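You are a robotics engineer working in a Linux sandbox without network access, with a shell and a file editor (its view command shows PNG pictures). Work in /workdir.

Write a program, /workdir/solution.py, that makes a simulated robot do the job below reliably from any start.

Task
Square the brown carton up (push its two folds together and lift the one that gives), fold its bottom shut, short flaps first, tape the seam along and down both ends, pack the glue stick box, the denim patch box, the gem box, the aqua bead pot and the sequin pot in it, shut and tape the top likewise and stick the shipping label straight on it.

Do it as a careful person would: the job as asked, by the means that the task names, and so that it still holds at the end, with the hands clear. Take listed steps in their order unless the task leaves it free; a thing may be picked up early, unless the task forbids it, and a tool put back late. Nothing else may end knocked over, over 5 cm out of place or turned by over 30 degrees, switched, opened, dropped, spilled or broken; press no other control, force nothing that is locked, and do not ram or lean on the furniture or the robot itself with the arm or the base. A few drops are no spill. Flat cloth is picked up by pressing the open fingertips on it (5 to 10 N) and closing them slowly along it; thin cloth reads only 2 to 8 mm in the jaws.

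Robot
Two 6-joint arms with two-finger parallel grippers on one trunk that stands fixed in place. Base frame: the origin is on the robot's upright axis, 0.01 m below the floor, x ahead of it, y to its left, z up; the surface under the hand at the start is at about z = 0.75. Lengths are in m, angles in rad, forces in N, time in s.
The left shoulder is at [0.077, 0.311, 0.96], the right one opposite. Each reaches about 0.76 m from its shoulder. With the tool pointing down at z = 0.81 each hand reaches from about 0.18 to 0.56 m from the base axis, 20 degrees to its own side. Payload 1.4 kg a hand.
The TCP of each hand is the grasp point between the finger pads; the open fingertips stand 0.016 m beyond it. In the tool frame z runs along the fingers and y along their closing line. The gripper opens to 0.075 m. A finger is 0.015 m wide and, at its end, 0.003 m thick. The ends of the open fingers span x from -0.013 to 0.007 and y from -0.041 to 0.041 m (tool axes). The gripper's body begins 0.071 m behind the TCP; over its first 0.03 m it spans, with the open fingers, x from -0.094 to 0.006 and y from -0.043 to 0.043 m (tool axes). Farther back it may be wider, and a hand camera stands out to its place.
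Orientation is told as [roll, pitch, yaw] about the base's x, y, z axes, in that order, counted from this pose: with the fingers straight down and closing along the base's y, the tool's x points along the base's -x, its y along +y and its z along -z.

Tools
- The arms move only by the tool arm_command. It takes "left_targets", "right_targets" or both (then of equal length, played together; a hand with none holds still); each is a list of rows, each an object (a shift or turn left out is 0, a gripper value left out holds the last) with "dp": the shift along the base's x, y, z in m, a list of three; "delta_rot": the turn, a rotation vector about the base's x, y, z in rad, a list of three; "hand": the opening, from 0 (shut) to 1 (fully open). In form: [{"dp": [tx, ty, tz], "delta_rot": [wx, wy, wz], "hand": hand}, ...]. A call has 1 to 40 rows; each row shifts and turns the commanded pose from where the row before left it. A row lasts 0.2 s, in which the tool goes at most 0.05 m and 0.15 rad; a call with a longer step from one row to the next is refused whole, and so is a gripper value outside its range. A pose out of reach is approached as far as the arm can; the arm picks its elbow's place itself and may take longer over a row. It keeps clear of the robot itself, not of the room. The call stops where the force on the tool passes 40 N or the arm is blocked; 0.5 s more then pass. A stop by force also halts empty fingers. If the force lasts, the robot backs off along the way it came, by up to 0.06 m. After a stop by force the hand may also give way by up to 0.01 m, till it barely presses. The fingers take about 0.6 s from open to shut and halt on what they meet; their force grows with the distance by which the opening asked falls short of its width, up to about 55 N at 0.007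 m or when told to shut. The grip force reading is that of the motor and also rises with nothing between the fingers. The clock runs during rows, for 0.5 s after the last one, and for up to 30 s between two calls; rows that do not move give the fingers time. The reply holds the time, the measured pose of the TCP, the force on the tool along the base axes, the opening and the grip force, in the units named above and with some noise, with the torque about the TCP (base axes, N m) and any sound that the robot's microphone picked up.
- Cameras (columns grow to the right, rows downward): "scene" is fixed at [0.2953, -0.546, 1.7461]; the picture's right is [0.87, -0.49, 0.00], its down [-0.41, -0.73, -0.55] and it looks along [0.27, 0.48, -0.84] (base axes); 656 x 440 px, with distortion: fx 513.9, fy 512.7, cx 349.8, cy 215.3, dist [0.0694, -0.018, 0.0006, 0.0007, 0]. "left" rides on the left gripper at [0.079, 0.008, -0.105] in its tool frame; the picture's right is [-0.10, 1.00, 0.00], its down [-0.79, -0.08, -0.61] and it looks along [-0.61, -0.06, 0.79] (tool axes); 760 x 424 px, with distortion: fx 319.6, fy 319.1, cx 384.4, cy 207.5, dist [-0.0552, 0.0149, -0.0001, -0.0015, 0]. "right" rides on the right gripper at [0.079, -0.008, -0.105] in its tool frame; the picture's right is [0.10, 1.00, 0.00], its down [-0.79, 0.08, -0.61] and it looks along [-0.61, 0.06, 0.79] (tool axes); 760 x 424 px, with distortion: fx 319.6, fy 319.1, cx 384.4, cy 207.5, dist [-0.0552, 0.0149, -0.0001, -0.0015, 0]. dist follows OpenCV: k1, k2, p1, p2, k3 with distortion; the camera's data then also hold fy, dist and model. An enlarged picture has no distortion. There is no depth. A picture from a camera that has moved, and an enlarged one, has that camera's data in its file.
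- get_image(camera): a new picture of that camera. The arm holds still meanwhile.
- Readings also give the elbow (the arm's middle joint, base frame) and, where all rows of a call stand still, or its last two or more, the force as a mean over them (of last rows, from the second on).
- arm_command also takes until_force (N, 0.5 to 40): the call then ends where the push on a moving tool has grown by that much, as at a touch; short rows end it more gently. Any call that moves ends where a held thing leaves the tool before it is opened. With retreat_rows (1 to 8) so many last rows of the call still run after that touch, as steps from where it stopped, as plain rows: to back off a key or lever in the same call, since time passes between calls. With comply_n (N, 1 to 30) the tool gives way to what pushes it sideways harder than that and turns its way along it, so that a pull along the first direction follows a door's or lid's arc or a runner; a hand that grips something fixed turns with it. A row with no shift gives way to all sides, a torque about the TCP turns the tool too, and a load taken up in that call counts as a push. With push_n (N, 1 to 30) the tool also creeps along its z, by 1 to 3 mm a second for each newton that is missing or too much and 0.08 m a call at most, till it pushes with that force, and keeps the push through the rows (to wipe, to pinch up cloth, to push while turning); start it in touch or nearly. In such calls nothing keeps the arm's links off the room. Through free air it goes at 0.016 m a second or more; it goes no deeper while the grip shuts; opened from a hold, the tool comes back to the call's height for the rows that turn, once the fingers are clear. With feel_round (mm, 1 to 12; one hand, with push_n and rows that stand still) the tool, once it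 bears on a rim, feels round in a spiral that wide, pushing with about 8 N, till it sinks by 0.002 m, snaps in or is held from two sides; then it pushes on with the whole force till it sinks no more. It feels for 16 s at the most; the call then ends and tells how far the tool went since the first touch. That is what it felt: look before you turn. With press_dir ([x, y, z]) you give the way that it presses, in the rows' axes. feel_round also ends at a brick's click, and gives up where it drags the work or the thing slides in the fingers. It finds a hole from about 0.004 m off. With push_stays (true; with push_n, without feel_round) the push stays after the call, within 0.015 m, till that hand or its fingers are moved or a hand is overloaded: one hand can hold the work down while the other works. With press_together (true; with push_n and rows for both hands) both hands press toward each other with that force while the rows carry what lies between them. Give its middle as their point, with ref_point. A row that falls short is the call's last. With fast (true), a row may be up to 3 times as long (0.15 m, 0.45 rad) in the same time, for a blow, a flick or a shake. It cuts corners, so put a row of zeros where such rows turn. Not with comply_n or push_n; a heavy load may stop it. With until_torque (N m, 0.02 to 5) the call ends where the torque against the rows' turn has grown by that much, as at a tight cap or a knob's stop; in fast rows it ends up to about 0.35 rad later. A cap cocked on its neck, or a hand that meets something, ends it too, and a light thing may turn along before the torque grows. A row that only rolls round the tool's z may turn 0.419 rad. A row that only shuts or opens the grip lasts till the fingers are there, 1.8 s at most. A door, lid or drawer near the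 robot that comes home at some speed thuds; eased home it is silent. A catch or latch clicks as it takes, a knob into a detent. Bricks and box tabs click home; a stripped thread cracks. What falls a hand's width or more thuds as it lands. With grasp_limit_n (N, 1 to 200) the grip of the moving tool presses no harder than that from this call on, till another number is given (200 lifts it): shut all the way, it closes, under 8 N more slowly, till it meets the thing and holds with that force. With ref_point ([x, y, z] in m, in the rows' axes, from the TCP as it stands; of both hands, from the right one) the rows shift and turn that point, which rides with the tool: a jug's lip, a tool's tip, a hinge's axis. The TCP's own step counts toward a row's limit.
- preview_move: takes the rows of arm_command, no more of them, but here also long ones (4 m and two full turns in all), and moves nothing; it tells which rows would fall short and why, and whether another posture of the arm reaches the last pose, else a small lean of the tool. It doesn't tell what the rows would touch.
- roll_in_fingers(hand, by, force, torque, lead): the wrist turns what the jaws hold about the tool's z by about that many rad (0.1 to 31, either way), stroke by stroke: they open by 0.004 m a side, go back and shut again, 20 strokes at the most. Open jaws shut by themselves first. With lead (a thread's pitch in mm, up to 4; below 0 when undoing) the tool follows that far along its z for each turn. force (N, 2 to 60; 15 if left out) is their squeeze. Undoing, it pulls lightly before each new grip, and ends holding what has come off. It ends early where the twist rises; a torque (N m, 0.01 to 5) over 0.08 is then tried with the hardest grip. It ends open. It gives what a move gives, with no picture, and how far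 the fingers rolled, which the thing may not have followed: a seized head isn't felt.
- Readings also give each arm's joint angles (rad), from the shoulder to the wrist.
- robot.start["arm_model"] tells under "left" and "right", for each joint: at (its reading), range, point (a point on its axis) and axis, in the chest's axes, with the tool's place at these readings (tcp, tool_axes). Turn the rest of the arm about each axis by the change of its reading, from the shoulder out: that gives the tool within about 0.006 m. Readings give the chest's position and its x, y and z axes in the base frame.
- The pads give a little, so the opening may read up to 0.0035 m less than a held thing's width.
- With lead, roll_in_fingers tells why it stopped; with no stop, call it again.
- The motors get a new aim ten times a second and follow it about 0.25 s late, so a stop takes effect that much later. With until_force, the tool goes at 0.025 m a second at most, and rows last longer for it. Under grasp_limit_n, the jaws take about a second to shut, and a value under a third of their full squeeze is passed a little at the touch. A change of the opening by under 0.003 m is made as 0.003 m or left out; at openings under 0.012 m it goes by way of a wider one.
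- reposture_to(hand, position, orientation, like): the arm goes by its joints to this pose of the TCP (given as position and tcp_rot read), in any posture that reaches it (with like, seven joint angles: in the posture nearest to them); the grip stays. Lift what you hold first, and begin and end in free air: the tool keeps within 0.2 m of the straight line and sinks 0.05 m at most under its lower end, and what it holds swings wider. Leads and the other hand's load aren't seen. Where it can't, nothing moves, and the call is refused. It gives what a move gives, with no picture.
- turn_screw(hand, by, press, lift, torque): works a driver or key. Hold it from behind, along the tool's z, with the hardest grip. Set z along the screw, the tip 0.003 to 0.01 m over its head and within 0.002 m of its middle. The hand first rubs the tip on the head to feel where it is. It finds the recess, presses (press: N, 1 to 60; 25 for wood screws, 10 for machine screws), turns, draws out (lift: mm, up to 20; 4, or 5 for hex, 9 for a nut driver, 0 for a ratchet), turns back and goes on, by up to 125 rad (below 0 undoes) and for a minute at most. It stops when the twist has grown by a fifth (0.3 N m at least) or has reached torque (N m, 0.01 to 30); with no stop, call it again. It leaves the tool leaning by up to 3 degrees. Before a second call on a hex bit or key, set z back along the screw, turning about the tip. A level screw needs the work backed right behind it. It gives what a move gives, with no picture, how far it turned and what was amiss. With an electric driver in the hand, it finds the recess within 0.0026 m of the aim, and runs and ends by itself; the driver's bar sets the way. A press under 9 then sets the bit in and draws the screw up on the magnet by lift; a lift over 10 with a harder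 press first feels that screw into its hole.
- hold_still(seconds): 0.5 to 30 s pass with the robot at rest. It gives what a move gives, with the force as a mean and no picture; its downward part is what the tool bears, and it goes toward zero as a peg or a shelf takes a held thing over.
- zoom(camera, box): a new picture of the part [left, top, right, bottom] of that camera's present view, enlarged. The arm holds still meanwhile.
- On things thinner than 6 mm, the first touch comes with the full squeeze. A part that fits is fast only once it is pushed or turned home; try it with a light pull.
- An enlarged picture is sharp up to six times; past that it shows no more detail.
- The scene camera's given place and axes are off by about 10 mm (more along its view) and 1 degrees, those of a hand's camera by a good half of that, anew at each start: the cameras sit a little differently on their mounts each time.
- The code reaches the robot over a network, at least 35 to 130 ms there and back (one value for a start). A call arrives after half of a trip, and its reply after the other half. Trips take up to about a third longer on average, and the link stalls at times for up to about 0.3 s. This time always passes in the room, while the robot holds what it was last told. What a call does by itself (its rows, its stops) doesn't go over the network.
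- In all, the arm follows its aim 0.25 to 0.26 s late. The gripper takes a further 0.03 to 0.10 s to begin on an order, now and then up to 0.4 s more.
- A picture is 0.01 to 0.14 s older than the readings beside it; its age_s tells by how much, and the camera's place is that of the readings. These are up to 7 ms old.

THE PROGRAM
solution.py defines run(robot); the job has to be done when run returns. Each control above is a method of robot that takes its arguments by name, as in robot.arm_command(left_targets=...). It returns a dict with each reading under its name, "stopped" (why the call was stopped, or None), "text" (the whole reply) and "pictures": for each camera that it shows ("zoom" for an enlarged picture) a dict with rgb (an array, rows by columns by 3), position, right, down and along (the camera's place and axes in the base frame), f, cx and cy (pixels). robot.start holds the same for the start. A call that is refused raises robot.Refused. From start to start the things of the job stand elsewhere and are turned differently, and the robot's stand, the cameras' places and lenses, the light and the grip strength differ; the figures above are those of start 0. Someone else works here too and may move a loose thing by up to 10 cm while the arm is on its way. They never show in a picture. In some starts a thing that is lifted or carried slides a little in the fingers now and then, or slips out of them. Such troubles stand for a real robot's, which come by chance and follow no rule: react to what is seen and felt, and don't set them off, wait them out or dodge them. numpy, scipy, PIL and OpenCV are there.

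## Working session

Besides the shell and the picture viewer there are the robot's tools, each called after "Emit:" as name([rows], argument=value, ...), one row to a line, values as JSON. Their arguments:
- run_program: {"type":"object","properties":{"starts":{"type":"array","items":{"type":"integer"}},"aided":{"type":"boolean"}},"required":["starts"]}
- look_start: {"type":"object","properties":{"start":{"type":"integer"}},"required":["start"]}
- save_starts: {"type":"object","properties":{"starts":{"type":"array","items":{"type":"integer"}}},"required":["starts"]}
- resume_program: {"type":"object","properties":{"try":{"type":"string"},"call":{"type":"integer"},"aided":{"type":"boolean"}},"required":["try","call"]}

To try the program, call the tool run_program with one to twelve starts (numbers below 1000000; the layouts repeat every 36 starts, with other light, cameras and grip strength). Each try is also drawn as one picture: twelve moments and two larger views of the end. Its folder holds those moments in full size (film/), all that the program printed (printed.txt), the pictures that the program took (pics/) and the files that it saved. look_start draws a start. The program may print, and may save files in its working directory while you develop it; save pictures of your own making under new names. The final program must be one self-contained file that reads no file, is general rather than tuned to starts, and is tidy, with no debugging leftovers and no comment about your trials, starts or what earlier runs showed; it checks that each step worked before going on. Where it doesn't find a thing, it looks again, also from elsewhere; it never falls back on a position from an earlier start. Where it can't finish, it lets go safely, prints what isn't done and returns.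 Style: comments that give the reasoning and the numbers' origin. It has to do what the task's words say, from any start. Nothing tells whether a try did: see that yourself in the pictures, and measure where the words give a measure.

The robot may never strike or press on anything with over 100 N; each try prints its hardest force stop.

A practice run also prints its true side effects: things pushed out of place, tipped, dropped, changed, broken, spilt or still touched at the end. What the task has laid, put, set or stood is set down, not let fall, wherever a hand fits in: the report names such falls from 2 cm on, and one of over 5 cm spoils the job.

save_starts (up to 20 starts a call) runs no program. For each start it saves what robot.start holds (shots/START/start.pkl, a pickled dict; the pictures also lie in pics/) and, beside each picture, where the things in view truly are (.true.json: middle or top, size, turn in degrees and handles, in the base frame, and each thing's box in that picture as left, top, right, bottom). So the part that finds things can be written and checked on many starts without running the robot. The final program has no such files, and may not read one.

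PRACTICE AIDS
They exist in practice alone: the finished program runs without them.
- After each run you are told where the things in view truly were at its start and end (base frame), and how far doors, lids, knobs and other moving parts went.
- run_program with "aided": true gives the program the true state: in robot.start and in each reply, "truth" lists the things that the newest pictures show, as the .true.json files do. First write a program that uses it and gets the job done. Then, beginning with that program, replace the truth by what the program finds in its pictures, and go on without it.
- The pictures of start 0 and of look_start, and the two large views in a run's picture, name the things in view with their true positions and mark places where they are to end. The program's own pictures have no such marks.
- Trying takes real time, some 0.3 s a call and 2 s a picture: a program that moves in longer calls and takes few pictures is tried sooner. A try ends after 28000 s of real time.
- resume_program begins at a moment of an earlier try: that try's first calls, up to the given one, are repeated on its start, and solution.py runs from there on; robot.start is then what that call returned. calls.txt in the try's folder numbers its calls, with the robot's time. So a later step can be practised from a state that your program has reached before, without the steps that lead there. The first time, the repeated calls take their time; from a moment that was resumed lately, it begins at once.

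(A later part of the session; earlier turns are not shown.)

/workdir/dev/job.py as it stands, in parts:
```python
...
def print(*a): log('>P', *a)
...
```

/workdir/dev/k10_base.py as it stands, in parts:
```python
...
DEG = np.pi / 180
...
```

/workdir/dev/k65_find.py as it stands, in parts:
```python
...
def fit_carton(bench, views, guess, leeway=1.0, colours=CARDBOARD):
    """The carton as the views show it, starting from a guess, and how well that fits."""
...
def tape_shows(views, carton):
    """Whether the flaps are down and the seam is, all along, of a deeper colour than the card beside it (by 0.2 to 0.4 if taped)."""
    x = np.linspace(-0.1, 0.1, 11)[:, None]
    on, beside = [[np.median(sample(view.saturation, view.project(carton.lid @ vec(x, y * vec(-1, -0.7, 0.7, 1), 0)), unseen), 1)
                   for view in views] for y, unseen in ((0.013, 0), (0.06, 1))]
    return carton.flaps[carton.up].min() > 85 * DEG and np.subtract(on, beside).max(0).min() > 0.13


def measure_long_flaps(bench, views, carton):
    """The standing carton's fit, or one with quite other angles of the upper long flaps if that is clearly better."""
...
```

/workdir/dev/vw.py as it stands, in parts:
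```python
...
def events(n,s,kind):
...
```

```bash
cd /workdir && cat dev/k80_tape.py dev/k95_main.py
```

```text
# ----------------------------------------------------------------------------
# The tape gun
# ----------------------------------------------------------------------------
HANDLE_WIDTH, HANDLE_OPENING = 0.022, 0.05
# For taping the hand has to hold the gun the other way round than it can take it from where it lies.
# In that carrying grip the fingers' backs, which slope by 42 degrees, have to clear the roll.
CARRY_GRIPS = stacked([Pose((-0.067 - 0.038 * np.tan(42 * DEG - lean), -0.027, 0.027), down(0, lean)) for lean in np.arange(-20, 21, 5) * DEG])
TAPING_GRIP = Pose((-0.08, -0.027, 0.024), down(np.pi, 0))


def take_gun(bench, grips, *destinations):
    def plans():
        strokes = stacked([bench.places[GUN] @ grips @ Pose(-0.06 * EZ)] + [place @ grips for place in (bench.places[GUN], *destinations)], 1)
        score, plan = bench.without(GUN).weigh({RIGHT: (strokes, 20 * length(grips.p - TAPING_GRIP.p))}, {RIGHT: HANDLE_OPENING}, alone=True)
        return [(score, (plan,))]

    plan, = approach(bench, GUN, "take the tape gun", plans, HANDLE_OPENING)
    bench.take(RIGHT, GUN, plan[RIGHT][1], HANDLE_WIDTH, 200)


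def check_gun_in_hand(bench):
    """See how the gun sits. The pads fix it across the handle, but it may slide and swing between them."""
    bench.check_hold(RIGHT)
    (_, pose, origin), (parts, inside, outside, _) = bench.held[RIGHT], LOOKS[GUN]
    views, hand = bench.views(RIGHT), bench.arms.pose(RIGHT)
    x, quality = fit_outline(views, lambda x: hand @ nudge(x) @ pose @ parts[:1], (0.008, 0.002, 0.006, 0.01, 0.06, 0.01), inside, outside,
                             reaches=(40, 30, 20, 10, 5, 5))
    require(quality > GOOD_FIT, "the tape gun has slid in the fingers")
    bench.note_hold(RIGHT, GUN, nudge(x) @ pose, origin)


def park_gun(bench):
    """Lay the gun crosswise at the right, out of the way and where the hand can take it either way round."""
    x, y, yaw = grid(np.arange(0.3, 0.53, 0.02), np.arange(-0.6, -0.35, 0.02), np.arange(-180, 180, 10) * DEG)
    places = planar(x, y, bench.table, yaw) @ Pose(-TAPING_GRIP.p * (1, 1, 0))
    points, others = places[:, None] @ GUN_SHAPE.balls()[:, :3], bench.without(GUN)
    cost = (((x - 0.39) / 0.1) ** 2 + excess(points[..., 1].max(-1), -0.45, 0.08) + crowding(others, points, 0.06)
            + excess(bench.carton.boxes().distance(points).min(-1), 0.1, -0.04) + footing(bench, places @ GUN_CENTRE + 0.03 * EX))
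    grips = stacked([TAPING_GRIP, *CARRY_GRIPS[4::4]])
    plan = others.choose("park the tape gun", {RIGHT: (places[:, None] @ grips, cost)}, {RIGHT: HANDLE_OPENING})
    place = plan[RIGHT][0] @ TAPING_GRIP.inv()
    take_gun(bench, CARRY_GRIPS, place)
    if bench.gun_home is None:
        bench.gun_home = bench.held[RIGHT][2]
    bench.set_down(RIGHT, place)


def return_gun(bench):
    home = bench.gun_home
    take_gun(bench, CARRY_GRIPS, home)
    bench.set_down(RIGHT, home)
    has_moved(bench, GUN, [RIGHT])
    require((home.gap(bench.places[GUN]) < (0.02, 0.15)).all(), "the tape gun is not back in its place")


def gun_on_lid(x, z, lean):
    return Pose(vec(x, 0, z), rot(-EY, lean) @ axes(EY, -EZ)) @ Pose(-ROLLER)


# The roller's way in the lid's frame: x, z, lean of the gun in degrees, and push along x and z.
END = LONG / 2 + CARD + ROLLER_RADIUS
ROLL_FORCE = 5.0
UP_FIRST_END = {lean: [(-END - 0.03, -0.037, lean, 0, 0), (-END - 0.004, -0.039, lean, 0, 0), (-END, -0.041, lean, ROLL_FORCE, 0),
                       (-END, -0.008, lean, ROLL_FORCE, 0)] for lean in (40, 28, 16)}  # more upright, the roll clears a low thing
OVER_THE_EDGE = [(-END, -0.008, 32, 0, 0), (-END + 0.002, 0.016, 25, 0, 0)]
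FIRST_HALF = [(-0.112, 0.016, 10, 0, 0), (-0.111, 0.0125, 10, 0, -ROLL_FORCE), (-0.015, 0.0125, 10, 0, -ROLL_FORCE)]
SECOND_HALF = [(0.05, 0.0125, 10, 0, -ROLL_FORCE), (0.118, 0.0125, 0, 0, -ROLL_FORCE), (0.118, 0.0125, 0, 0, 0)]
ROUND_THE_EDGE = [(END + 0.006, 0.016, -30, 0, 0), (END + 0.007, 0.0, -43, 0, 0)]
DOWN_LAST_END = [(END + 0.008, -0.012, -54, 0, 0), (END, -0.012, -54, 0, 0), (END, -0.012, -54, -ROLL_FORCE, 0),
                 (END, -0.048, -54, -ROLL_FORCE, 0)]
TEAR_OFF = [(END + 0.03, -0.048, -45, 0, 0), (END + 0.03, 0.06, -12, 0, 0)]
BACK_OVER = [(0.0, 0.06, 15, 0, 0)]
# Meanwhile the left hand pins the carton with so many newtons. Any harder, and its sharp tip may lodge in the card.
PINNED = (ROUND_THE_EDGE, 8.0), (DOWN_LAST_END, 14.0), (TEAR_OFF, 8.0)


def gun_stroke(bench, way):
    x, z, lean = np.transpose(way)[:3]
    return bench.carton.lid @ gun_on_lid(x, z, lean * DEG) @ bench.held[RIGHT][1].inv()


def gun_pushes(bench, way):
    along, up = np.transpose(way)[3:]
    return apply(bench.carton.lid.R, vec(along, 0, up))


def roller_miss(bench):
    """How far the roller is from where it is wanted, in the lid's axes."""
    arms = bench.arms
    return (arms.pose(RIGHT) @ arms.point[RIGHT] - arms.aim[RIGHT] @ arms.point[RIGHT]) @ bench.carton.lid.R


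def roll_tape(bench, way):
    """Lead the roller along a way. Returns the number of rips heard; the tape gives one for about each 0.025 that is laid."""
    heard = ""
    for pose, push in zip(gun_stroke(bench, way), gun_pushes(bench, way)):
        bench.arms.move({RIGHT: pose}, speed=0.025 if push.any() else 0.05, push={RIGHT: push})
        heard += bench.arms.reply.get("heard") or ""
        bench.check_hold(RIGHT)
        require(push[2] > -1 or length(roller_miss(bench)) < 0.022, "the roller has left the seam")
    return heard.count("rip")


def plan_beside_gun(bench, way, forces, holds, cost, opening):
    """The best of the left hand's `holds` on the lid (poses of its fingertips) to press with `forces` while the gun goes its `way`."""
    way, forces = way[:1] + way, np.r_[0, np.broadcast_to(forces, len(way))][:, None]
    strokes = bench.carton.lid @ holds[:, None].shifted(0.05 * (forces == 0) * EZ) @ Pose(-TIP)
    return bench.weigh({RIGHT: (gun_stroke(bench, way)[None], 0), LEFT: (strokes, cost)}, {LEFT: opening, RIGHT: HANDLE_WIDTH},
                       pushes={LEFT: -forces * EZ, RIGHT: gun_pushes(bench, way)})


def plan_straddle(bench):
    lean, twist, face = grid(np.arange(0, 60, 5) * DEG, np.arange(-20, 21, 10) * DEG, (0, np.pi))
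    holds = Pose((0.06, 0, 0), rot(EZ, twist) @ rot(EY, lean) @ rot(EZ, face) @ TOOL_DOWN)
    return plan_beside_gun(bench, FIRST_HALF, HOLD_FORCE, holds, (lean - 0.5) ** 2 + twist**2, FULL_OPENING)


def plan_pin(bench):
    """A fingertip pins the carton to the table; near a corner it would only be a pivot."""
    x, attitude = grid((0.0, 0.025, 0.05, 0.08), range(len(ATTITUDES)))
    holds = Pose(vec(x, -0.066, 0), ATTITUDES[attitude])
    way, forces = zip((SECOND_HALF[-1], PINNED[0][1]), *[(point, force) for part, force in PINNED for point in part])
    return plan_beside_gun(bench, way, forces, holds, 0.5 * tilt(holds.R) ** 2 + (x / 0.08) ** 2, 0)


def as_taping(bench):
    """The bench as it will be, with the flaps down and the gun in the hand."""
    held = {RIGHT: (GUN, TAPING_GRIP.inv(), None), **bench.held}
    return bench.without(GUN).supposing(carton=bench.carton.changed(flaps={bench.carton.up: np.pi / 2}), held=held,
                                        load={LEFT: NO_BALLS, RIGHT: GUN_SHAPE.at(held[RIGHT][1]).balls()})


def plan_first_end(bench):
    return min((bench.weigh({RIGHT: (gun_stroke(bench, way)[None], (40 - lean) / 30)}, {RIGHT: HANDLE_WIDTH}, alone=True)[0], way)
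               for lean, way in UP_FIRST_END.items())


def rate_taping(bench):
    return sum(plan(as_taping(bench))[0] for plan in (plan_first_end, plan_straddle, plan_pin))


def tape_seam(bench):
    """Up the right end, along the seam and down the left end, while the left hand holds the flaps down and steadies the carton."""
    arms = bench.arms
    take_gun(bench, TAPING_GRIP[None])

    def plans():
        scores, (way, hold, _) = zip(*[plan(as_taping(bench)) for plan in (plan_first_end, plan_straddle, plan_pin)])
        return [(sum(scores), ({RIGHT: gun_stroke(bench, way), LEFT: hold[LEFT].shifted(0.02 * EZ)}, way, hold[LEFT]))]

    _, up_first_end, hold = approach(bench, CARTON, "tape the seam", plans, {LEFT: FULL_OPENING})
    check_gun_in_hand(bench)
    ajar, shut = bench.carton, as_taping(bench).carton
    arms.move({LEFT: hold[1]}, speed=0.05, push={LEFT: -HOLD_FORCE * EZ})
    bench.carton = shut
    rips = [roll_tape(bench, up_first_end[:-1])]
    low_miss = roller_miss(bench)[0]
    rips[0] += roll_tape(bench, up_first_end[-1:])
    # Pressed on the end, the roller tells better than the pictures where that is, unless it has rolled over the edge.
    miss = np.clip(min(roller_miss(bench)[0], low_miss + 0.003), -0.012, 0.012)
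    bench.carton = shut.changed(shut.pose.shifted(miss * shut.lid.R[:, 0]))
    rips.append(roll_tape(bench, OVER_THE_EDGE + FIRST_HALF))
    arms.press({LEFT: ZERO})
    arms.move({LEFT: hold[0]})
    bench.rest(LEFT)
    rips.append(roll_tape(bench, SECOND_HALF))
    pin = bench.decide("steady the carton", [plan_pin(bench)])[LEFT]
    bench.travel({LEFT: pin[0]}, {LEFT: 0})
    arms.move({LEFT: pin[1]}, speed=0.05)
    rips.append(0)
    for part, force in PINNED:
        arms.press({LEFT: -force * EZ}, rows=4)
        rips[-1] += roll_tape(bench, part)
    arms.press({LEFT: ZERO})
    arms.move({LEFT: pin[0]})
    bench.rest(LEFT)
    roll_tape(bench, BACK_OVER)
    bench.set_down(RIGHT, bench.held[RIGHT][2])
    views = find_carton(bench, ajar)
    require(min(rips) >= 2, "the tape was not heard to run all the way")  # neither camera gets round to the far end
    require(tape_shows(views, bench.carton), "the tape does not hold the seam shut")


# ----------------------------------------------------------------------------
# The job
# ----------------------------------------------------------------------------
def taping_wish(x, y, yaw):
    """The left hand fits beside the gun only with the seam at a slant, which grows with the carton's place to the left."""
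    return ((x - 0.445) / 0.03) ** 2 + ((y + 0.05) / 0.06) ** 2 + ((yaw - 54 - 120 * y) / 7) ** 2


def rate_closing(bench):
    folded = bench.carton.sheared(np.pi / 2).changed(flaps={(bench.carton.up, SHORT_WALLS): 85 * DEG})
    return rate_taping(bench.supposing(carton=folded)) + plan_tuck(bench.supposing(carton=folded))[0]


def fold_short_flaps(bench, end):
    if bench.carton.up is None:
        square_up(bench)
    bring_carton(bench, end, lambda there: plan_fold(there, 125 * DEG)[0] + rate_closing(there), taping_wish)
    # One that is more than some 15 degrees short of level jams the long flaps.
    for depth, enough in ((125, 77), (130, 77), (130, 74), (None, 72)):
        if bench.carton.flaps[end, SHORT_WALLS].min() > enough * DEG:
            return
        require(depth, "a short flap springs back")
        if plan_fold(bench, depth * DEG)[0] > 3:
            bring_carton(bench, end, lambda there: plan_fold(there, depth * DEG)[0], wish_to_stay(bench))
        was_jammed = depth > 125 and bench.carton.flaps[end, SHORT_WALLS].min() < 45 * DEG
        if bench.carton.flaps[end, LONG_WALLS].max() > (1 if was_jammed else 7) * DEG and bench.carton.flaps[end, SHORT_WALLS].min() < 15 * DEG:
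            bend_flaps(bench, [dict(zip(SIDES, LONG_WALLS[::order])) for order in (1, -1)], APART)
        # Pushed by fingertips, the open tube would shear until its short flaps stand between the long ones.
        for wall in SHORT_WALLS if end == BOTTOM else ():
            if bench.carton.flaps[end, wall] < 15 * DEG:
                bend_flaps(bench, [{side: wall} for side in SIDES], INWARD)
        fold_pair(bench, depth * DEG)


def shut_long_flaps(bench, end):
    if bench.carton.flaps[end, LONG_WALLS].max() < 20 * DEG and bench.carton.flaps[end, SHORT_WALLS].min() < 72 * DEG:
        fold_short_flaps(bench, end)
    bring_carton(bench, end, rate_closing, taping_wish)
    for wall in LONG_WALLS:
        if (angle := bench.carton.flaps[end, wall] / DEG) < -15:
            bend_flaps(bench, [{side: wall} for side in SIDES], (*np.linspace(angle, 25, 4)[1:], 0))
    fold_long_flaps(bench)
    require(bench.carton.flaps[end, LONG_WALLS].min() > 40 * DEG, "a long flap stayed up")


def tape(bench, end):
    if bench.carton.up != end or bench.carton.flaps[end, LONG_WALLS].min() < 40 * DEG:
        shut_long_flaps(bench, end)
    if rate_taping(bench) > 4:
        bring_carton(bench, None, rate_taping, taping_wish)
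    tape_seam(bench)


JOB = [("finding the things", survey), ("laying the tape gun ready", park_gun), ("squaring the carton up", square_up),
       ("folding the short bottom flaps", lambda bench: fold_short_flaps(bench, BOTTOM)),
       ("folding the long bottom flaps", lambda bench: shut_long_flaps(bench, BOTTOM)),
       ("taping the bottom", lambda bench: tape(bench, BOTTOM)), ("turning the carton over", roll_over), ("packing", pack),
       ("folding the short top flaps", lambda bench: fold_short_flaps(bench, TOP)),
       ("folding the long top flaps", lambda bench: shut_long_flaps(bench, TOP)),
       ("taping the top", lambda bench: tape(bench, TOP)), ("sticking the label on", stick_label)]
TIDYING = "putting the tape gun back", return_gun
TRIES = 7


@contextlib.contextmanager
def reporting(what):
    """Whatever goes wrong, a failed check, a refusal or a fit without data, the hands still have to be brought to safety."""
    try:
        yield
    except Exception as trouble:
        print(f"While {what}: {trouble}.")


def back_off(bench):
    """Stop pushing, put back what is held, let go and bring both hands to rest, as far as that goes."""
    arms = bench.arms
    for side in SIDES:
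        with reporting("easing off"):
            arms.press({side: ZERO})
        arms.anchor(side)
        with contextlib.suppress(Failed):
            bench.check_hold(side)
    for side in sorted(SIDES, key=lambda side: side in bench.held):
        with reporting("letting go"):
            if not len(bench.load[side]):
                arms.jaws({side: min(arms.opening(side) + 0.03, FULL_OPENING) if arms.opening(side) > 0.001 else 0.01})
            bench.withdraw(side)
        with reporting("backing off"):
            if side in bench.held:
                bench.set_down(side, bench.held[side][2])
            bench.rest(side)


def look_again(bench):
    """After a mishap, see how the carton stands and where anything that was lost has got to."""
    require(not bench.held, "a hand is still full")
    find_carton(bench)
    if GUN not in bench.places:
        find(bench, GUN, *bench.last_ways[GUN])
    for name in set(ITEM_OF) - set(ITEMS):  # one that has tipped over is easily mistaken, and may roll
        bench.places.pop(name, None)
    if set(ITEMS) - set(map(ITEM_OF.get, bench.places)) - bench.packed:
        take_stock(bench)


def attempt(bench, what, step):
    bench.arms.berth = 0.0
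    for again in range(TRIES):
        with reporting(what):
            if again and step is not survey:
                look_again(bench)
            step(bench)
            return True
        back_off(bench)
    return False


def run(robot):
    bench = Bench(robot)
    left_over = list(itertools.dropwhile(lambda step: attempt(bench, *step), JOB))
    if bench.gun_home is not None and not attempt(bench, *TIDYING):
        left_over.append(TIDYING)
    back_off(bench)
    print("Not done: " + ", ".join(what for what, _ in left_over) + "." if left_over else "The carton is packed, taped and labelled.")
```

```bash
cd /workdir && grep -n "def find_carton" -A14 dev/devlib.py | head -30; cat > /tmp/b.py <<'EOF'
exec(open('/workdir/dev/vw.py').read())
for s in (56,68,60,64):
    for e,load in events('070',s,'carton'):
        if e['guesses'] and e['step'] in (5,10):
            b,V=load(); print(s,e['n'],len(V),end=' ')
            c0,q=fit_carton(b,V[:2],e['exp']); print(np.round(e['exp'].flaps[c0.up]/DEG),np.round(c0.flaps[c0.up]/DEG),round(q,2),tape_shows(V[:2],c0),end=' ')
            c1,q=measure_long_flaps(b,V[:2],c0); print(np.round(c1.flaps[c1.up]/DEG),round(q,2),tape_shows(V[:2],c1))
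EOF
python3 /tmp/b.py; for s in 60 64; do grep -n '^>P\|^> STEP' runs/070_start$s/log.txt | tail -7; done
```

```text
56 484 2 [90. 90. 90. 90.] [90. 90. 90. 90.] 0.69 True [90. 90. 90. 90.] 0.69 True
56 541 2 [90. 98. 57. 94.] [90. 98. 57. 94.] 0.83 False [90. 98. 56. 94.] 0.83 False
56 571 2 [90. 98. 57. 94.] [90. 98. 56. 94.] 0.85 False [90. 98. 90. 94.] 0.91 True
56 600 2 [90. 98. 56. 94.] [90. 98. 57. 94.] 0.82 False [90. 98. 57. 94.] 0.82 False
56 630 2 [90. 98. 57. 94.] [90. 98. 57. 94.] 0.85 False [90. 98. 90. 94.] 0.88 True
56 718 2 [90. 90. 90. 90.] [90. 90. 90. 90.] 0.66 True [90. 90. 90. 90.] 0.7 True
56 806 2 [90. 90. 90. 90.] [90. 90. 90. 90.] 0.7 True [90. 90. 90. 90.] 0.69 True
56 848 2 [32. 90. 90. 90.] [34. 90. 90. 90.] 0.81 False [90. 90. 90. 90.] 0.88 True
56 934 2 [90. 90. 90. 90.] [90. 90. 90. 90.] 0.78 True [90. 90. 90. 90.] 0.76 True
56 964 2 [90. 90. 90. 90.] [90. 90. 90. 90.] 0.85 True [90. 90. 90. 90.] 0.85 True
56 993 2 [90. 90. 90. 90.] [90. 90. 90. 90.] 0.83 True [90. 90. 90. 90.] 0.84 True
56 1065 2 [90. 90. 90. 90.] [90. 90. 90. 90.] 0.66 True [90. 90. 90. 90.] 0.67 True
56 1120 2 [90. 90. 90. 90.] [90. 90. 90. 90.] 0.86 True [90. 90. 90. 90.] 0.86 True
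68 456 2 [90. 90. 90. 90.] [90. 90. 90. 90.] 0.83 True [90. 90. 90. 90.] 0.85 True
68 540 2 [90. 90. 90. 90.] [90. 90. 90. 90.] 0.83 True [90. 90. 90. 90.] 0.84 True
68 917 2 [52. 84. 50. 80.] [53. 84. 50. 80.] 0.93 False [53. 84. 50. 80.] 0.93 False
68 988 2 [90. 90. 90. 90.] [90. 90. 90. 90.] 0.82 True [90. 90. 90. 90.] 0.82 True
60 806 2 [54. 78. 52. 88.] [53. 78. 53. 88.] 0.9 False [52. 78. 53. 88.] 0.9 False
60 878 2 [90. 90. 90. 90.] [90. 90. 90. 90.] 0.92 True [90. 90. 90. 90.] 0.92 True
60 1430 2 [53. 82. 54. 80.] [53. 82. 52. 80.] 0.93 False [53. 82. 52. 80.] 0.93 False
60 1500 2 [90. 90. 90. 90.] [90. 90. 90. 90.] 0.94 True [90. 90. 90. 90.] 0.93 True
64 429 2 [90. 90. 90. 90.] [90. 90. 90. 90.] 0.83 True [90. 90. 90. 90.] 0.82 True
64 1000 2 [90. 90. 90. 90.] [90. 90. 90. 90.] 0.95 True [90. 90. 90. 90.] 0.95 True
787:> STEP 7 #904 t=1760
974:> STEP 8 #1077 t=2108
1048:> STEP 9 #1150 t=2288
1179:>P While folding the long top flaps: a long flap stayed up.
1311:> STEP 10 #1400 t=2732
1423:> STEP 11 #1500 t=2934
1506:> STEP 12 #1580 t=3079
470:> STEP 7 #462 t=986
685:> STEP 8 #666 t=1378
762:> STEP 9 #742 t=1584
834:>P While folding the long top flaps: a move was cut short (out of reach).
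955:> STEP 10 #927 t=1947
1041:> STEP 11 #1000 t=2105
1131:> STEP 12 #1083 t=2256
```

```bash
cd /workdir && cat dev/k75_flaps.py
```

```text
# ----------------------------------------------------------------------------
# Folding the flaps
# ----------------------------------------------------------------------------
# Angles in degrees through which the jaws lead a flap. It stays at about the last.
OUTWARD, INWARD, APART = (-18, -36, -54, -26), (17, 34, 50, 30), (-4, -14, -24, -8)
HOLD_FORCE = 12.0  # keeps the long flaps down


def plan_bend(bench, walls, angles):
    """`walls` gives, for one hand or both, the wall whose upper flap it bends."""
    carton, end = bench.carton, bench.carton.up
    states = [carton] * 2 + [carton.changed(flaps={(end, tuple(walls.values())): angle * DEG}) for angle in (*angles, angles[-1])]
    if angles[0] > 0:  # the flap's edges then square the carton
        states[3:] = [state.sheared(np.clip(state.corner, 86 * DEG, 94 * DEG)) for state in states[3:]]
    grips, cost = flap_grips(LONG if FRONT_WALL in walls.values() else SHORT)
    off = vec(np.r_[0.045, np.zeros(len(states) - 2), 0.045], 0, 0)
    options = {side: (stacked([state.flap_frames()[end, wall] for state in states]) @ grips[:, None].shifted(off), cost) for side, wall in walls.items()}
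    score, plan = bench.weigh(options, dict.fromkeys(walls, FLAP_OPENING), [state.boxes() for state in states], alone=True)
    return score, (plan, states[-1])


def bend_flaps(bench, choices, angles):
    """Bend flaps in the jaws, which neither shoves nor shears the carton."""
    arms = bench.arms
    plan, bent = approach(bench, CARTON, "bend a flap", lambda: [plan_bend(bench, walls, angles) for walls in choices], FLAP_OPENING)
    grip_flaps(bench, plan)
    bench.carton = bent
    # The crease's moment would lift that end of the carton with about 1 N.
    arms.move(step_of(plan, 2), speed=0.04, push=dict.fromkeys(plan, -3 * (angles[0] > 0) * EZ))
    arms.move({side: stroke[3:-2] for side, stroke in plan.items()}, speed=0.04)
    arms.move(step_of(plan, -2), speed=0.04, push=dict.fromkeys(plan, ZERO))
    arms.jaws(dict.fromkeys(plan, FLAP_OPENING))
    arms.move(step_of(plan, -1), speed=0.1)
    find_carton(bench)


def flap_pushes(frames):
    """Ways for shut fingertips to follow a flap's outer face through its `frames`, and their costs."""
    follow = frames[-1].turn_to(frames) * vec(0, 0.3)[:, None, None, None]
    turned = (rot(follow) @ ATTITUDES[:, None]).reshape(-1, len(frames), 3, 3)
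    strokes = Pose(frames @ (0.064, 0, -CARD / 2), turned) @ Pose(-TIP)
    facing = dot(turned[..., 2], frames.R[..., 2])
    return strokes, 1 - facing.mean(-1) + excess(facing[:, -1], 0.5, -0.15)  # fingers that lie along it would end on the rim


def plan_fold(bench, depth):
    """To stay in, a short flap has to be pushed far into the carton."""
    carton, end = bench.carton.sheared(np.pi / 2), bench.carton.up
    angles = np.linspace(carton.flaps[end, SHORT_WALLS], depth, 7)
    states = [carton.changed(flaps={(end, SHORT_WALLS): pair}) for pair in (angles[0] - 22 * DEG, *angles)]
    frames = {side: stacked([state.flap_frames()[end, wall] for state in states]) for side, wall in carton.left_to_right(SHORT_WALLS).items()}
    boxes = [state.boxes() for state in states[1:2] + states[1:]]
    pushes = {side: vec(0, 0, 2, 3, 4, 4.5, 5, 6)[:, None] * frames[side].R[..., 2] for side in SIDES}  # the crease yields at 4.8 N
    score, plan = bench.weigh({side: flap_pushes(frames[side]) for side in SIDES}, dict.fromkeys(SIDES, 0), boxes, pushes=pushes)
    return score, (plan, pushes, carton.changed(flaps={(end, SHORT_WALLS): 85 * DEG}))


def fold_pair(bench, depth):
    """Fold both short flaps at once, so that the two pushes cancel and the carton stays where it is."""
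    arms = bench.arms
    plan, pushes, folded = approach(bench, CARTON, "fold the short flaps", lambda: [plan_fold(bench, depth)], 0)
    before = bench.carton
    for k in range(1, len(plan[LEFT])):
        arms.move(step_of(plan, k), speed=0.06, push=step_of(pushes, k))
        if k > 1 and sum((arms.aim[side].p - arms.pose(side).p) @ unit(pushes[side][k]) for side in SIDES) > 0.035:
            break  # a long flap is in their way
    else:
        bench.carton = folded
        bench.wait(30)
    arms.move({side: plan[side][k:0:-1] for side in SIDES}, speed=0.1, push=dict.fromkeys(SIDES, ZERO))
    find_carton(bench, before)


def near_and_far(carton):
    return sorted(LONG_WALLS, key=lambda wall: -carton.walls().p[wall] @ carton.lid.R[:, 1])


def shutting(carton, wall, side, count, bracing):
    """The carton's states as a hand shuts a long flap and presses it down, that hand's ways, and both hands' pushes.

    The other hand has hold of the carton, bears down on it with the force `bracing` and pushes back.
    """
    angles = np.linspace(carton.flaps[carton.up, wall], 89 * DEG, count)
    states = [carton.changed(flaps={(carton.up, wall): angle}) for angle in np.r_[angles[0] - 25 * DEG, angles, angles[-1]]]
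    frames = stacked([state.flap_frames()[carton.up, wall] for state in states])
    push = np.r_[0, 0, 4, [7.5] * (count - 2), HOLD_FORCE][:, None] * frames.R[..., 2]  # the crease yields at 7.5 N
    return states[1:2] + states[1:], flap_pushes(frames), {side: push, OTHER[side]: push * (-0.9, -0.9, 0) - bracing * EZ}


def plan_tuck(bench):
    """The left jaws start the far long flap, while the right tip holds its short flap down: 10 degrees proud, it would jam."""
    end, (near, wall), short = bench.carton.up, near_and_far(bench.carton), bench.carton.left_to_right(SHORT_WALLS)[RIGHT]
    carton = bench.carton.changed(flaps={(end, short): 95 * DEG})
    states = [carton] * 2 + [carton.changed(flaps={(end, wall): max(angle * DEG, carton.flaps[end, wall])}) for angle in (18, 36)]
    grips, cost = flap_grips(LONG)
    folds = stacked([state.flap_frames()[end, wall] for state in states]) @ grips[:, None].shifted(np.outer((0.045, 0, 0, 0), EX))
    # The grip has to leave the right hand room for shutting the near flap next.
    later, (ways, costs), pushes = shutting(states[-1], near, RIGHT, 4, 3)
    score, plan = bench.weigh({LEFT: (folds[:, np.r_[0:4, [3] * 6]], cost), RIGHT: (ways[:, np.r_[[0] * 4, 0:6]], costs)}, {LEFT: 0.02, RIGHT: 0},
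                              [state.boxes() for state in states + later], pushes={side: np.pad(push, ((4, 0), (0, 0))) for side, push in pushes.items()})
    across, attitude = grid((-0.04, -0.025, 0.025, 0.04), range(len(ATTITUDES)))
    tips = carton.flap_frames()[end, short] @ vec(0.052, across[:, None], -CARD / 2)
    holds = Pose(tips, ATTITUDES[attitude, None]) @ Pose(-TIP - np.outer((0.11, 0, 0, 0, 0.055, 0.11), EZ))
    order = np.r_[0:4, 3, 3]
    more, plan = bench.weigh({LEFT: (plan[LEFT][None, order], 0), RIGHT: (holds, 0.3 * tilt(ATTITUDES[attitude]) ** 2)},
                             {LEFT: 0.02, RIGHT: 0}, [states[k].boxes() for k in order])
    return max(score, more), (plan, states[-1])


def shut_flap(bench, wall, side):
    """Push a long flap shut and keep it pressed down."""
    arms = bench.arms
    states, ways, pushes = shutting(bench.carton, wall, side, 13, -arms.push[OTHER[side]][2])
    plan = bench.choose("shut a long flap", {side: ways}, {side: 0}, [state.boxes() for state in states], pushes=pushes)
    bench.travel(step_of(plan, 0), {side: 0})
    for k in range(1, len(states) - 1):
        arms.move(step_of(plan, k), speed=0.05, push=step_of(pushes, k))
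        # A tip that trails slides toward the crease, where it needs ever more force.
        if k < len(states) - 3:
            arms.settle(side, tolerance=0.004, tries=2)
        require(length(arms.pose(side).p - arms.aim[side].p) < 0.018, "the fingertip slid off its place on a long flap")
    arms.press({side: -HOLD_FORCE * EZ})
    bench.carton = states[-1]


def fold_long_flaps(bench):
    arms, end = bench.arms, bench.carton.up
    plan, tucked = approach(bench, CARTON, "fold a long flap", lambda: [plan_tuck(bench)], {LEFT: FLAP_OPENING, RIGHT: 0})
    before, (near, far) = bench.carton, near_and_far(bench.carton)
    arms.move({RIGHT: plan[RIGHT][1]}, speed=0.05, push={RIGHT: -1.5 * EZ})
    grip_flaps(bench, {LEFT: plan[LEFT]})
    arms.move({LEFT: plan[LEFT][2:4]}, speed=0.04, push={LEFT: -3 * EZ})
    arms.move({RIGHT: plan[RIGHT][-1]}, speed=0.1, push={RIGHT: ZERO})
    bench.carton = tucked
    shut_flap(bench, near, RIGHT)
    arms.move({LEFT: plan[LEFT][2]}, speed=0.05, push={LEFT: ZERO})
    arms.jaws({LEFT: FLAP_OPENING})
    bench.carton = bench.carton.changed(flaps={(end, far): max(16 * DEG, before.flaps[end, far])})
    arms.move({LEFT: plan[LEFT][2].shifted(0.05 * bench.carton.flap_frames().R[end, far, :, 0])}, speed=0.1)
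    shut_flap(bench, far, LEFT)
    bench.wait(20)
    bench.carton = before.changed(flaps={(end, LONG_WALLS): 53 * DEG})
    arms.move({side: arms.aim[side].shifted(0.065 * EZ - 0.03 * before.walls().R[wall, :, 2])
               for side, wall in zip(SIDES, (far, near))}, speed=0.06, push=dict.fromkeys(SIDES, ZERO))
    find_carton(bench, before)
```

```bash
cd /workdir && cat dev/Q; sed -n 822,836p runs/070_start64/log.txt | cut -c1-230; echo; sed -n 1048,1180p runs/070_start60/log.txt | grep '^>' | cut -c1-200
```

```text
#!/bin/bash
W=${W:-230} /workdir/dev/P "$@" | grep -v repo | sed -E 's/ r\[[-0-9 ]*\]//g; s/ w\.0//g; s/ W=[0-9.]*$//; s/\| seen.*//'
#801 arm_ t=1712.7 | L[0.496 0.023 0.892] e[ 6  6 -1] r[ 1 -1  0] F[ 8 -5  1] w2.7 C[0.487, 0.034, 0.785] y-42 t90 bb=90 ft=6 lt=82 rb=90 rt=102 W=91.8
#802 arm_ t=1716.2 | L[0.469 0.    0.881] e[1 8 1] r[0 0 2] F[0 5 6] w3.1 C[0.479, 0.033, 0.785] y-40 t90 bb=90 ft=36 lt=83 rb=90 rt=104 W=91.8
#803 arm_ t=1718.4 | R[ 0.475 -0.205  0.903] e[1 0 0] r[0 0 0] F[-5  3 -2] w0.0 C[0.479, 0.033, 0.785] y-40 t90 fb=90 ft=36 lt=84 rb=90 rt=88 W=91.8
- shut a long flap 0.7
-     right margin 0.13 z[ 0.7   0.54 -0.47] cam[-0.53  0.83  0.17] -> z[ 0.7   0.54 -0.47] cam[-0.53  0.83  0.17]
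#804 arm_ t=1723.1 | R[ 0.343 -0.137  0.89 ] e[-3  0 -5] r[0 1 0] F[ 1 -3  4] w0.0 C[0.479, 0.033, 0.785] y-40 t90 fb=90 ft=37 lt=84 rb=90 rt=88 W=91.8
#805 arm_ t=1724.7 | L[ 0.468 -0.     0.881] e[0 8 0] r[ 1 -1  2] F[-4  6  6] w2.7 | R[ 0.361 -0.116  0.898] e[-3  0 -3] r[0 0 0] F[-5 -4  1] w0.0
#806 arm_ t=1725.8 | R[ 0.362 -0.114  0.9  ] e[-1  2 -1] r[0 0 0] F[-6 -2 -1] w0.0
#807 arm_ t=1727.0 | L[0.468 0.    0.881] e[-1  8  0] r[ 1 -1  2] F[-5 17  5] w2.7 | R[ 0.368 -0.111  0.897] e[-1 -1 -4] r[0 1 0] F[-9 -8  2] w0.0 C[0.479, 0.033, 0.785] y-40 t90 bt=5 fb=90 ft=37 lt=84 rb=90 rt=88 W=91.8
#808 arm_ t=1728.1 | R[ 0.368 -0.111  0.897] e[-1 -1 -4] r[0 1 0] F[-6 -7 -2] w0.0 C[0.479, 0.033, 0.785] y-40 t90 bt=5 fb=90 ft=38 lt=84 rb=90 rt=88 W=91.8
#809 arm_ t=1729.3 | L[0.467 0.001 0.881] e[-1  8  0] r[ 1 -1  2] F[-3 16  4] w2.7 | R[ 0.369 -0.107  0.89 ] e[-5 -3 -9] r[-1  2  0] F[-11 -12   4] w0.0 C[0.479, 0.033, 0.785] y-40 t90 bt=9 fb=90 ft=38 lt=84 rb=90 rt=88 W=91.5
#810 arm_ t=1730.2 | R[ 0.372 -0.105  0.893] e[-2 -1 -6] r[-1  1  0] F[ -8 -10   0] w0.0 C[0.479, 0.033, 0.785] y-40 t90 bt=12 fb=90 ft=38 lt=84 rb=90 rt=88 W=91.3  !! right hand out of reach, approached as far as the arm can: row
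>P While folding the long top flaps: a move was cut short (out of reach).
#811 arm_ t=1731.4 | L[0.475 0.004 0.881] e[ 6 12  0] r[1 0 2] F[-4  7  0] w2.7 C[0.487, 0.039, 0.787] y-41 t91 bt=12 fb=90 ft=36 lt=84 rb=90 rt=88 W=91.3
#812 repo t=1732.3 | L[0.477 0.006 0.882] e[3 4 0] r[0 0 0] F[1 1 0] w2.7 C[0.488, 0.041, 0.787] y-40 t91 bt=10 fb=90 ft=36 lt=84 rb=90 rt=88 W=91.3

> STEP 9 #1150 t=2288
> #1166 C (0.431,-0.050,48) up1 c91 90,90,90,90 1,86,-1,81 | moved d[ -9 -10   0] r0 c-1 f4@5 | seen d[ 3 -1  0] r0 c0 f-4@5  
> #1183 C (0.432,-0.046,48) up1 c91 90,90,90,90 1,86,-1,81 | moved d[-8 -6  0] r0 c0 f4@5 | seen d[ 3 -1  0] r0 c-0 f-4@5  
> #1274 C (0.389,-0.072,46) up1 c91 90,90,90,90 53,88,39,88 | moved d[-45 -25   0] r2 c0 f-14@6 | seen d[ 3 -1  0] r0 c0 f-8@7  
>P While folding the long top flaps: a long flap stayed up.
```

```bash
cd /workdir && cat dev/k20_arms.py; grep -n '^#810' runs/070_start64/log.txt | cut -c200-600;  W=200 dev/Q 070 60 1183 1272 | awk 'NR<14 || NR%3==0' | sed -E 's/ t=[0-9.]*//; s/ (fb|bb|lb|rb)=[0-9]*//g' | cut -c1-175
```

```text
# ----------------------------------------------------------------------------
# Moving the arms
# ----------------------------------------------------------------------------
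ROW_TIME, MAX_ROWS, FULL_OPENING = 0.2, 40, 0.075
ROW_LIMIT = vec(0.049, 0.147)
JOINT_STIFFNESS = vec(80, 80, 80, 10, 10, 10)  # N m per rad between command and reading
# Friction leaves each joint this far (rad) behind its command, and farther per N m that it bears.
JOINT_LAG = vec(0.008, 0.007, 0.006, 0.015, 0.013, 0.015)
LAG_PER_TORQUE = vec(0.002, 0.0022, 0.0026, 0.008, 0.012, 0.012)
MAX_TRIM = vec(4, 4, 4, 1.5, 1.5, 0.5) / JOINT_STIFFNESS  # so that a blocked hand presses some 10 N harder at most
# The links give behind their motors, unseen by the readings but seen by the hand cameras.
JOINT_FLEX = vec(0.05, 0.045, 0.02, 0.6, 0.7, 0.85) * DEG  # per N m
JOINT_PLAY = vec(0.14, 0.1, 0.12, 0.03, 0.09, 0.04) * DEG


def give(motor_torque):
    return JOINT_FLEX * motor_torque + JOINT_PLAY * np.tanh(motor_torque / 0.05)


def hand_value(width):
    return float(np.clip(width / FULL_OPENING, 0, 1))


class Arms:
    """Absolute moves of the true hands on top of the robot's relative rows.

    `aim` is where a hand is wanted. What is `sent` differs from it, joint by joint, by the joint's
    zero offset, by the lag that friction causes in the direction that the joint is `going`, by the
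    bend that makes the soft joint exert the wanted `push`, and by a `trim` from the readings.
    """

    def __init__(self, robot):
        self.robot, self.reply = robot, robot.start
        self.width = {side: self.opening(side) for side in SIDES}
        self.point = {side: TIP for side in SIDES}  # where the push acts, in tool axes
        self.burden = {side: (ZERO, ZERO) for side in SIDES}  # the force that holds a load up, and where it acts
        self.berth = 0.0  # grows when the robot cuts a move short to keep clear of itself, so that the next plan differs
        self.aim, self.sent, self.going, self.trim, self.push, self.wanted = {}, {}, {}, {}, {}, {}
        for side in SIDES:
            self.resync(side)

    def resync(self, side):
        """After a stop the robot takes the read pose as its command."""
        self.sent[side] = read_pose(self.reply, side)
        self.aim[side] = self.pose(side)
        self.going[side], self.trim[side], self.push[side] = np.zeros(6), np.zeros(6), ZERO
        self.wanted[side] = self.joints(side)

    def anchor(self, side):
        """After a row that fell short the robot's command is unknown; this sets it outright. For free air."""
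        self.resync(side)
        try:
            self.reply = self.robot.reposture_to(hand=side, position=self.reply[side + "_position"],
                                                 orientation=self.reply[side + "_tcp_rot"],
                                                 like=self.reply[side + "_joint angles"])
        except self.robot.Refused:
            pass

    def joints(self, side, reading=None):
        """The true joint angles, for the newest or a given reading of the TCP."""
        read = arm_posture(side, read_pose(self.reply, side) if reading is None else reading)[0]
        torque = JOINT_STIFFNESS * (arm_posture(side, self.sent[side])[0] - read) - weight_torque(side, read)
        return read + JOINT_ZERO[side] - give(torque)

    def pose(self, side):
        return tool_pose(side, self.joints(side))

    def force(self, side):
        return np.array(self.reply.get(side + "_mean force", self.reply[side + "_ft_force"]))

    def opening(self, side):
        return self.reply[side + "_gripper_width"]

    def _lead(self, side, goal, push):
        q, room = arm_posture(side, goal)
        if room < -0.05 and room < margin(side, self.aim[side]) - 0.01:
            raise Failed(f"the {side} hand can't reach {np.round(goal.p, 3)}")
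        extra = bearing(side, q, [(push, self.point[side]), self.burden[side]])
        torque = extra - weight_torque(side, q)
        q = q + extra / JOINT_STIFFNESS
        change = q - self.wanted[side]
        self.going[side] = np.clip(self.going[side] + change / 0.008, -1, 1)
        self.trim[side] = self.trim[side] * np.exp(-np.abs(change) / 0.2)
        self.aim[side], self.push[side], self.wanted[side] = goal, push, q
        lag = (JOINT_LAG + LAG_PER_TORQUE * np.abs(torque)) * self.going[side] + self.trim[side]
        q = q - JOINT_ZERO[side] + lag + give(torque + lag * JOINT_STIFFNESS)
        return tool_pose(side, np.clip(q, JOINT_LOW + (0.005, 0.005, 0.3, 0.005, 0.005, 0.005), JOINT_HIGH - 0.005))

    def play(self, paths, widths=None, push=None, **options):
        """Run lists of poses, one per row. `push` gives, per hand, the force that it is to exert by the last row."""
        widths, push = widths or {}, push or {}
        paths = {**{side: [self.aim[side]] for side in {**widths, **push}}, **paths}
        count = max(map(len, paths.values()))
        self.width.update(widths)
        pushes = {side: np.linspace(self.push[side], push.get(side, self.push[side]), count + 1)[1:] for side in paths}
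        steps, last = [], dict(self.sent)
        for i in range(count):
            goal = {side: self._lead(side, path[min(i, len(path) - 1)], pushes[side][i])
                    for side, path in paths.items()}
            n = int(max((last[side].gap(goal[side]) / ROW_LIMIT).max() for side in paths)) + 1
            steps += [{side: last[side].toward(goal[side], (k + 1) / n) for side in paths} for k in range(n)]
            last = goal
        for first in range(0, len(steps), MAX_ROWS):
            rows = {side: [] for side in paths}
            for step in steps[first:first + MAX_ROWS]:
                for side, goal in step.items():
                    here, self.sent[side] = self.sent[side], goal
                    rows[side].append({"dp": (goal.p - here.p).tolist(), "delta_rot": here.turn_to(goal).tolist(),
                                       **({"hand": hand_value(widths[side])} if side in widths else {})})
            self._send(rows, options)

    def _send(self, rows, options):
        self.reply = self.robot.arm_command(**{side + "_targets": rows[side] for side in rows}, **options)
        moving = any("dp" in each[0] for each in rows.values())
        if self.reply["stopped"] or moving and "out of reach" in self.reply["text"]:
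            for side in rows:
                self.resync(side)
            self.berth = min(self.berth + 0.003 * ("would meet" in self.reply["text"]), 0.006)
            raise Failed(f"a move was cut short ({self.reply['stopped'] or 'out of reach'})")

    def move(self, goals, widths=None, speed=0.18, **options):
        """Straight moves through one or more waypoints per hand, played together, easing out."""
        goals = {side: [g] if isinstance(g, Pose) and not g.shape else list(g) for side, g in goals.items()}
        count = max(map(len, goals.values()))
        points = {side: stacked([self.aim[side]] + g + g[-1:] * (count - len(g))) for side, g in goals.items()}
        step = (speed * ROW_TIME, min(0.13, 6 * speed * ROW_TIME))
        rows = np.max([(p[:-1].gap(p[1:]) / step).max(-1) for p in points.values()], 0)
        marks = np.r_[0, np.cumsum(rows + 1e-6)]
        tail = min(0.7, 0.5 * marks[-1])
        cruise = marks[-1] - tail
        times = np.r_[np.linspace(0, cruise, int(cruise) + 2)[1:], cruise + 0.7 * tail, marks[-1]]
        share, leg = np.modf(np.minimum(np.interp(times, marks, np.arange(count + 1)), count - 1e-9))
        leg = leg.astype(int)
        return self.play({side: p[leg].toward(p[leg + 1], share) for side, p in points.items()}, widths, **options)

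    def press(self, push, rows=3):
        """Change the pushes without going anywhere."""
        return self.play({side: [self.aim[side]] * rows for side in push}, push=push)

    def jaws(self, widths, **options):
        """Open or shut fingers. A row that does nothing else lasts till they are there."""
        self.width.update(widths)
        self._send({side: [{"hand": hand_value(width)}] for side, width in widths.items()}, options)

    def settle(self, *sides, tolerance=0.002, tries=4):
        """Trim the commands until the hands are at their aims. For hands that nothing fixed holds back."""
        for _ in range(tries):
            off = [side for side in sides if length(self.pose(side).p - self.aim[side].p) > tolerance]
            if not off:
                return
            for side in off:
                error = arm_posture(side, self.aim[side])[0] - self.joints(side)
                # A joint that is led the right way and still short needs more lead.
                self.trim[side] = np.clip(self.trim[side] + error * np.where(self.going[side] * error > 0, 0.8, 0.3), -MAX_TRIM, MAX_TRIM)
                self.going[side] = np.clip(self.going[side] + error / 0.008, -1, 1)
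            self.play({side: [self.aim[side]] * 2 for side in off})
proached as far as the arm can: row 1 (row 1: the arm would meet the other arm; short by 0.006 m and 0.017 rad)awk: fatal: cannot open file `runs/056_start60/log.txt' for reading: No such file or directory
```

```bash
cd /workdir && grep '^#\|^-' runs/070_start60/log.txt | sed -n '/^#1183/,/^#1272/p' | grep -v get_ | sed -E 's/ arm_ t=[0-9.]*//; s/ (fb|bb|lb|rb)=[0-9]*//g; s/ r\[[-0-9 ]*\]//g; s/ W=.*//' | awk 'NR>22 && (NR%2==0 || /^-/)' | cut -c1-190 | head -50
```

```text
#1204 | R[ 0.382 -0.115  0.904] e[-1 -2 -3] F[ 7  0 -4] w0.0
#1206 | R[ 0.389 -0.109  0.9  ] e[ 1 -1 -5] F[-4  0 -2] w0.0
#1208 | L[0.426 0.007 0.89 ] e[-12 -10  -1] F[0 3 7] w3.2 | R[ 0.392 -0.103  0.898] e[ 0 -1 -4] F[-7 -1  2] w0.0
#1210 | L[0.426 0.007 0.889] e[-12 -10  -1] F[-4  7  6] w3.2 | R[ 0.398 -0.098  0.896] e[ 1 -1 -3] F[-7 -2  2] w0.0 C[0.35, -0.113, 0.798] y134 t90 bt=36 ft=56 lt=87 rt=88
#1212 | R[ 0.403 -0.094  0.888] e[ 1 -2 -6] F[-5 -1 -1] w0.0
#1214 | L[0.427 0.007 0.89 ] e[-12 -10  -1] F[-4  5  7] w3.2 | R[ 0.403 -0.088  0.885] e[-2  0 -4] F[-7 -1  3] w0.0 C[0.35, -0.113, 0.798] y134 t90 bt=36 ft=67 lt=88 rt=89
#1216 | R[ 0.405 -0.088  0.886] e[-1  0 -2] F[-7 -1  2] w0.0 C[0.35, -0.113, 0.798] y134 t90 bt=36 ft=66 lt=88 rt=89
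#1218 | L[0.427 0.007 0.89 ] e[-12 -10  -1] F[-4  1  7] w3.2 | R[ 0.411 -0.082  0.871] e[-1 -1 -4] F[-7 -1  3] w0.0 C[0.35, -0.113, 0.798] y134 t90 bt=35 ft=78 lt=89 rt=89
#1220 | R[ 0.411 -0.082  0.871] e[-1 -1 -4] F[-3  0 -1] w0.0
#1222 | R[ 0.412 -0.08   0.863] e[-2 -2 -5] F[-6 -1  3] w0.0
#1224 | L[0.427 0.006 0.889] e[-12 -10  -1] F[-4 -3  8] w3.2 | R[ 0.413 -0.079  0.856] e[-3 -3 -5] F[-7 -1  4] w0.0 C[0.35, -0.113, 0.798] y134 t90 bt=35 ft=90 lt=90 rt=90
#1226 | R[ 0.413 -0.078  0.856] e[-4 -3  3] F[-1 -2 12] w0.0
#1228 | L[0.439 0.018 0.896] e[-12 -11  -3] F[ 0 -1  0] w40.1  !! left hand out of reach, approached as far as the arm can: row 1 (row 1: the arm can't take that pose from this posture; shor
- shut a long flap 0.1
-     left margin 0.29 z[-0.23 -0.84 -0.5 ] cam[ 0.35  0.41 -0.84] -> z[ 0.01 -0.58 -0.81] cam[ 0.58  0.66 -0.47]
#1230 | L[0.438 0.019 0.957] e[-3  0  9] F[-3  5 -4] w0.0
#1232 repo t=2429.5 | L[0.471 0.034 0.967] e[ 0 -1  4] F[ 4 -3  2] w0.0
#1234 | L[0.483 0.016 0.908] e[-2 -1 -4] F[15 -2  0] w0.0 | R[ 0.413 -0.078  0.856] e[-4 -3  3] F[-3 -2 13] w0.0
#1236 | L[0.468 0.006 0.905] e[-13  -6  -5] F[15 -1  1] w0.0 | R[ 0.412 -0.079  0.855] e[-5 -3  2] F[-6 -5 11] w0.0 C[0.35, -0.113, 0.798] y134 t90 bt=22 ft=90 lt=90 rt=90
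#1238 | L[0.478 0.013 0.908] e[-3  1 -2] F[ 0 -1 -4] w0.0 C[0.35, -0.113, 0.798] y134 t90 bt=19 ft=90 lt=90 rt=90
#1240 | L[0.466 0.002 0.902] e[-11  -5  -6] F[ 4  0 -1] w0.0 C[0.349, -0.115, 0.798] y134 t90 bt=24 ft=90 lt=90 rt=90
#1242 | L[0.468 0.002 0.9  ] e[-5  0 -5] F[14  0  2] w0.0 | R[ 0.424 -0.074  0.852] e[ 7  2 -1] F[-6 -2  7] w0.0 C[0.349, -0.115, 0.798] y134 t90 bt=24 ft=90 lt=90 rt=90
#1244 | L[0.469 0.003 0.9  ] e[-4  0 -4] F[-2  1 -5] w0.0
#1246 | L[ 0.466 -0.004  0.899] e[1 3 2] F[13 -1  3] w0.0 | R[ 0.425 -0.074  0.852] e[ 8  1 -1] F[-5 -2  7] w0.0 C[0.349, -0.115, 0.798] y134 t90 bt=29 ft=90 lt=90 rt=90
#1248 | L[ 0.461 -0.009  0.894] e[0 1 2] F[10  1  6] w0.0 C[0.349, -0.115, 0.798] y134 t90 bt=38 ft=90 lt=90 rt=90
#1250 | L[ 0.458 -0.013  0.89 ] e[-1  0  3] F[6 2 9] w0.0 C[0.349, -0.115, 0.798] y134 t90 bt=44 ft=90 lt=90 rt=90
#1252 | L[ 0.453 -0.018  0.882] e[-3 -3  1] F[ 5  1 10] w0.0 C[0.349, -0.115, 0.798] y134 t90 bt=56 ft=90 lt=90 rt=90
#1254 | L[ 0.451 -0.021  0.878] e[-3 -2  3] F[ 0  3 10] w0.0 | R[ 0.424 -0.073  0.852] e[ 8  2 -1] F[-1  1 10] w0.0 C[0.349, -0.115, 0.798] y134 t90 bt=63 ft=90 lt=90 rt=90
#1256 | L[ 0.454 -0.02   0.876] e[ 0 -1  1] F[ 0  2 11] w0.0
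#1258 | L[ 0.453 -0.021  0.873] e[ 2  0 10] F[ 3  2 17] w0.0 | R[ 0.424 -0.073  0.852] e[ 7  2 -1] F[ 2  3 10] w0.0
#1260 | L[ 0.457 -0.023  0.873] e[ 7 -1 17] F[-3  3 18] w0.0
#1262 | L[0.475 0.006 0.918] e[ 5  6 -3] F[-2 -1 -4] w0.0 | R[ 0.396 -0.101  0.921] e[-1 -4  3] F[-1  2 -5] w0.0 C[0.334, -0.135, 0.798] y136 t90 bt=39 ft=53 lt=88 rt=88
#1264 | L[0.331 0.111 1.006] e[ 0  1 -2] F[-1  1 -1] w75.0
#1266 | R[ 0.338 -0.242  0.986] e[-2 -5  6] F[1 0 2] w74.8
#1270 | L[ 0.259 -0.011  1.035] e[ 1  1 -3] F[-5  7 -6] w75.0 C[0.334, -0.135, 0.798] y136 t90 bt=39 ft=53 lt=88 rt=88
#1272 hold t=2505.7 | L[ 0.259 -0.011  1.035] e[ 1  1 -3] F[-4  6 -5] w75.0 | R[ 0.253 -0.146  1.033] e[ 0 -2  5] F[ 1 -2 -3] w74.8
```

```bash
cd /workdir && dev/J "LAST=12; SUBST=False" 0 && timeout 200 python3 dev/dry.py 2 2>&1 | tail -3 | cut -c1-200; cat dev/S dev/F; timeout 370 dev/S 1,12 31 35 2>&1 | tail -5 | cut -c1-250; dev/F 2>&1 | tail | cut -c1-250
```

```text
>P While finding the things: the carton can't be seen.
> GAVE UP 0
dry calls 1001 worst margin (np.float64(0.006), 104, 'right', array([ 0.246, -0.055,  1.148]))
#!/bin/bash
# S first,last layouts...   (two processes)
export OMP_NUM_THREADS=1 OPENBLAS_NUM_THREADS=1; r=$1; shift
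echo "$@" | tr ' ' '\n' | xargs -P2 -n1 python3 /workdir/dev/sim.py $r 2>&1 | tee /tmp/sim.txt | sort -n -s
#!/bin/bash
# only the flagged words of a sim output
awk '{s=$1; f=0; for(i=2;i<=NF;i++){ if($i=="FAILED")f=1; if(f||$i~/!/||$i~/^\(/) s=s" "$i}; print s}' ${1:-/tmp/sim.txt} | sed 's/0\./\./g; s/|//g' | sort -n
31 park-tape-gun:0.0 take-tape-gun:0.1 | push-flat:1.8 squar-up:1.4 | carry:2.3 carry:0.3 bend-flap:0.3 bend-flap:0.4 fold-short-flaps:0.5 (0.44,-0.08,28)| carry:0.5 fold-long-flap:0.4 shut-long-flap:0.1 shut-long-flap:0.2 (0.44,-0.08,43)| take-tape-
35 park-tape-gun:0.0 take-tape-gun:0.3 | squar-up:1.9 | carry:2.6 carry:0.3 bend-flap:0.2 bend-flap:0.5 fold-short-flaps:0.5 (0.44,-0.10,23)| carry:0.5 fold-long-flap:0.4 shut-long-flap:0.1 shut-long-flap:0.3 (0.44,-0.10,38)| take-tape-gun:0.0 tape-s
31 (.44,-.08,28) (.44,-.08,43) (.42,-.00,38) (.44,-.08,43) FAILED the jaws catch on the feeder T909 cpu128
35 (.44,-.10,23) (.44,-.10,38) (.38,-.04,18) (.44,-.10,38) FAILED the jaws catch on the feeder T883 cpu84
```

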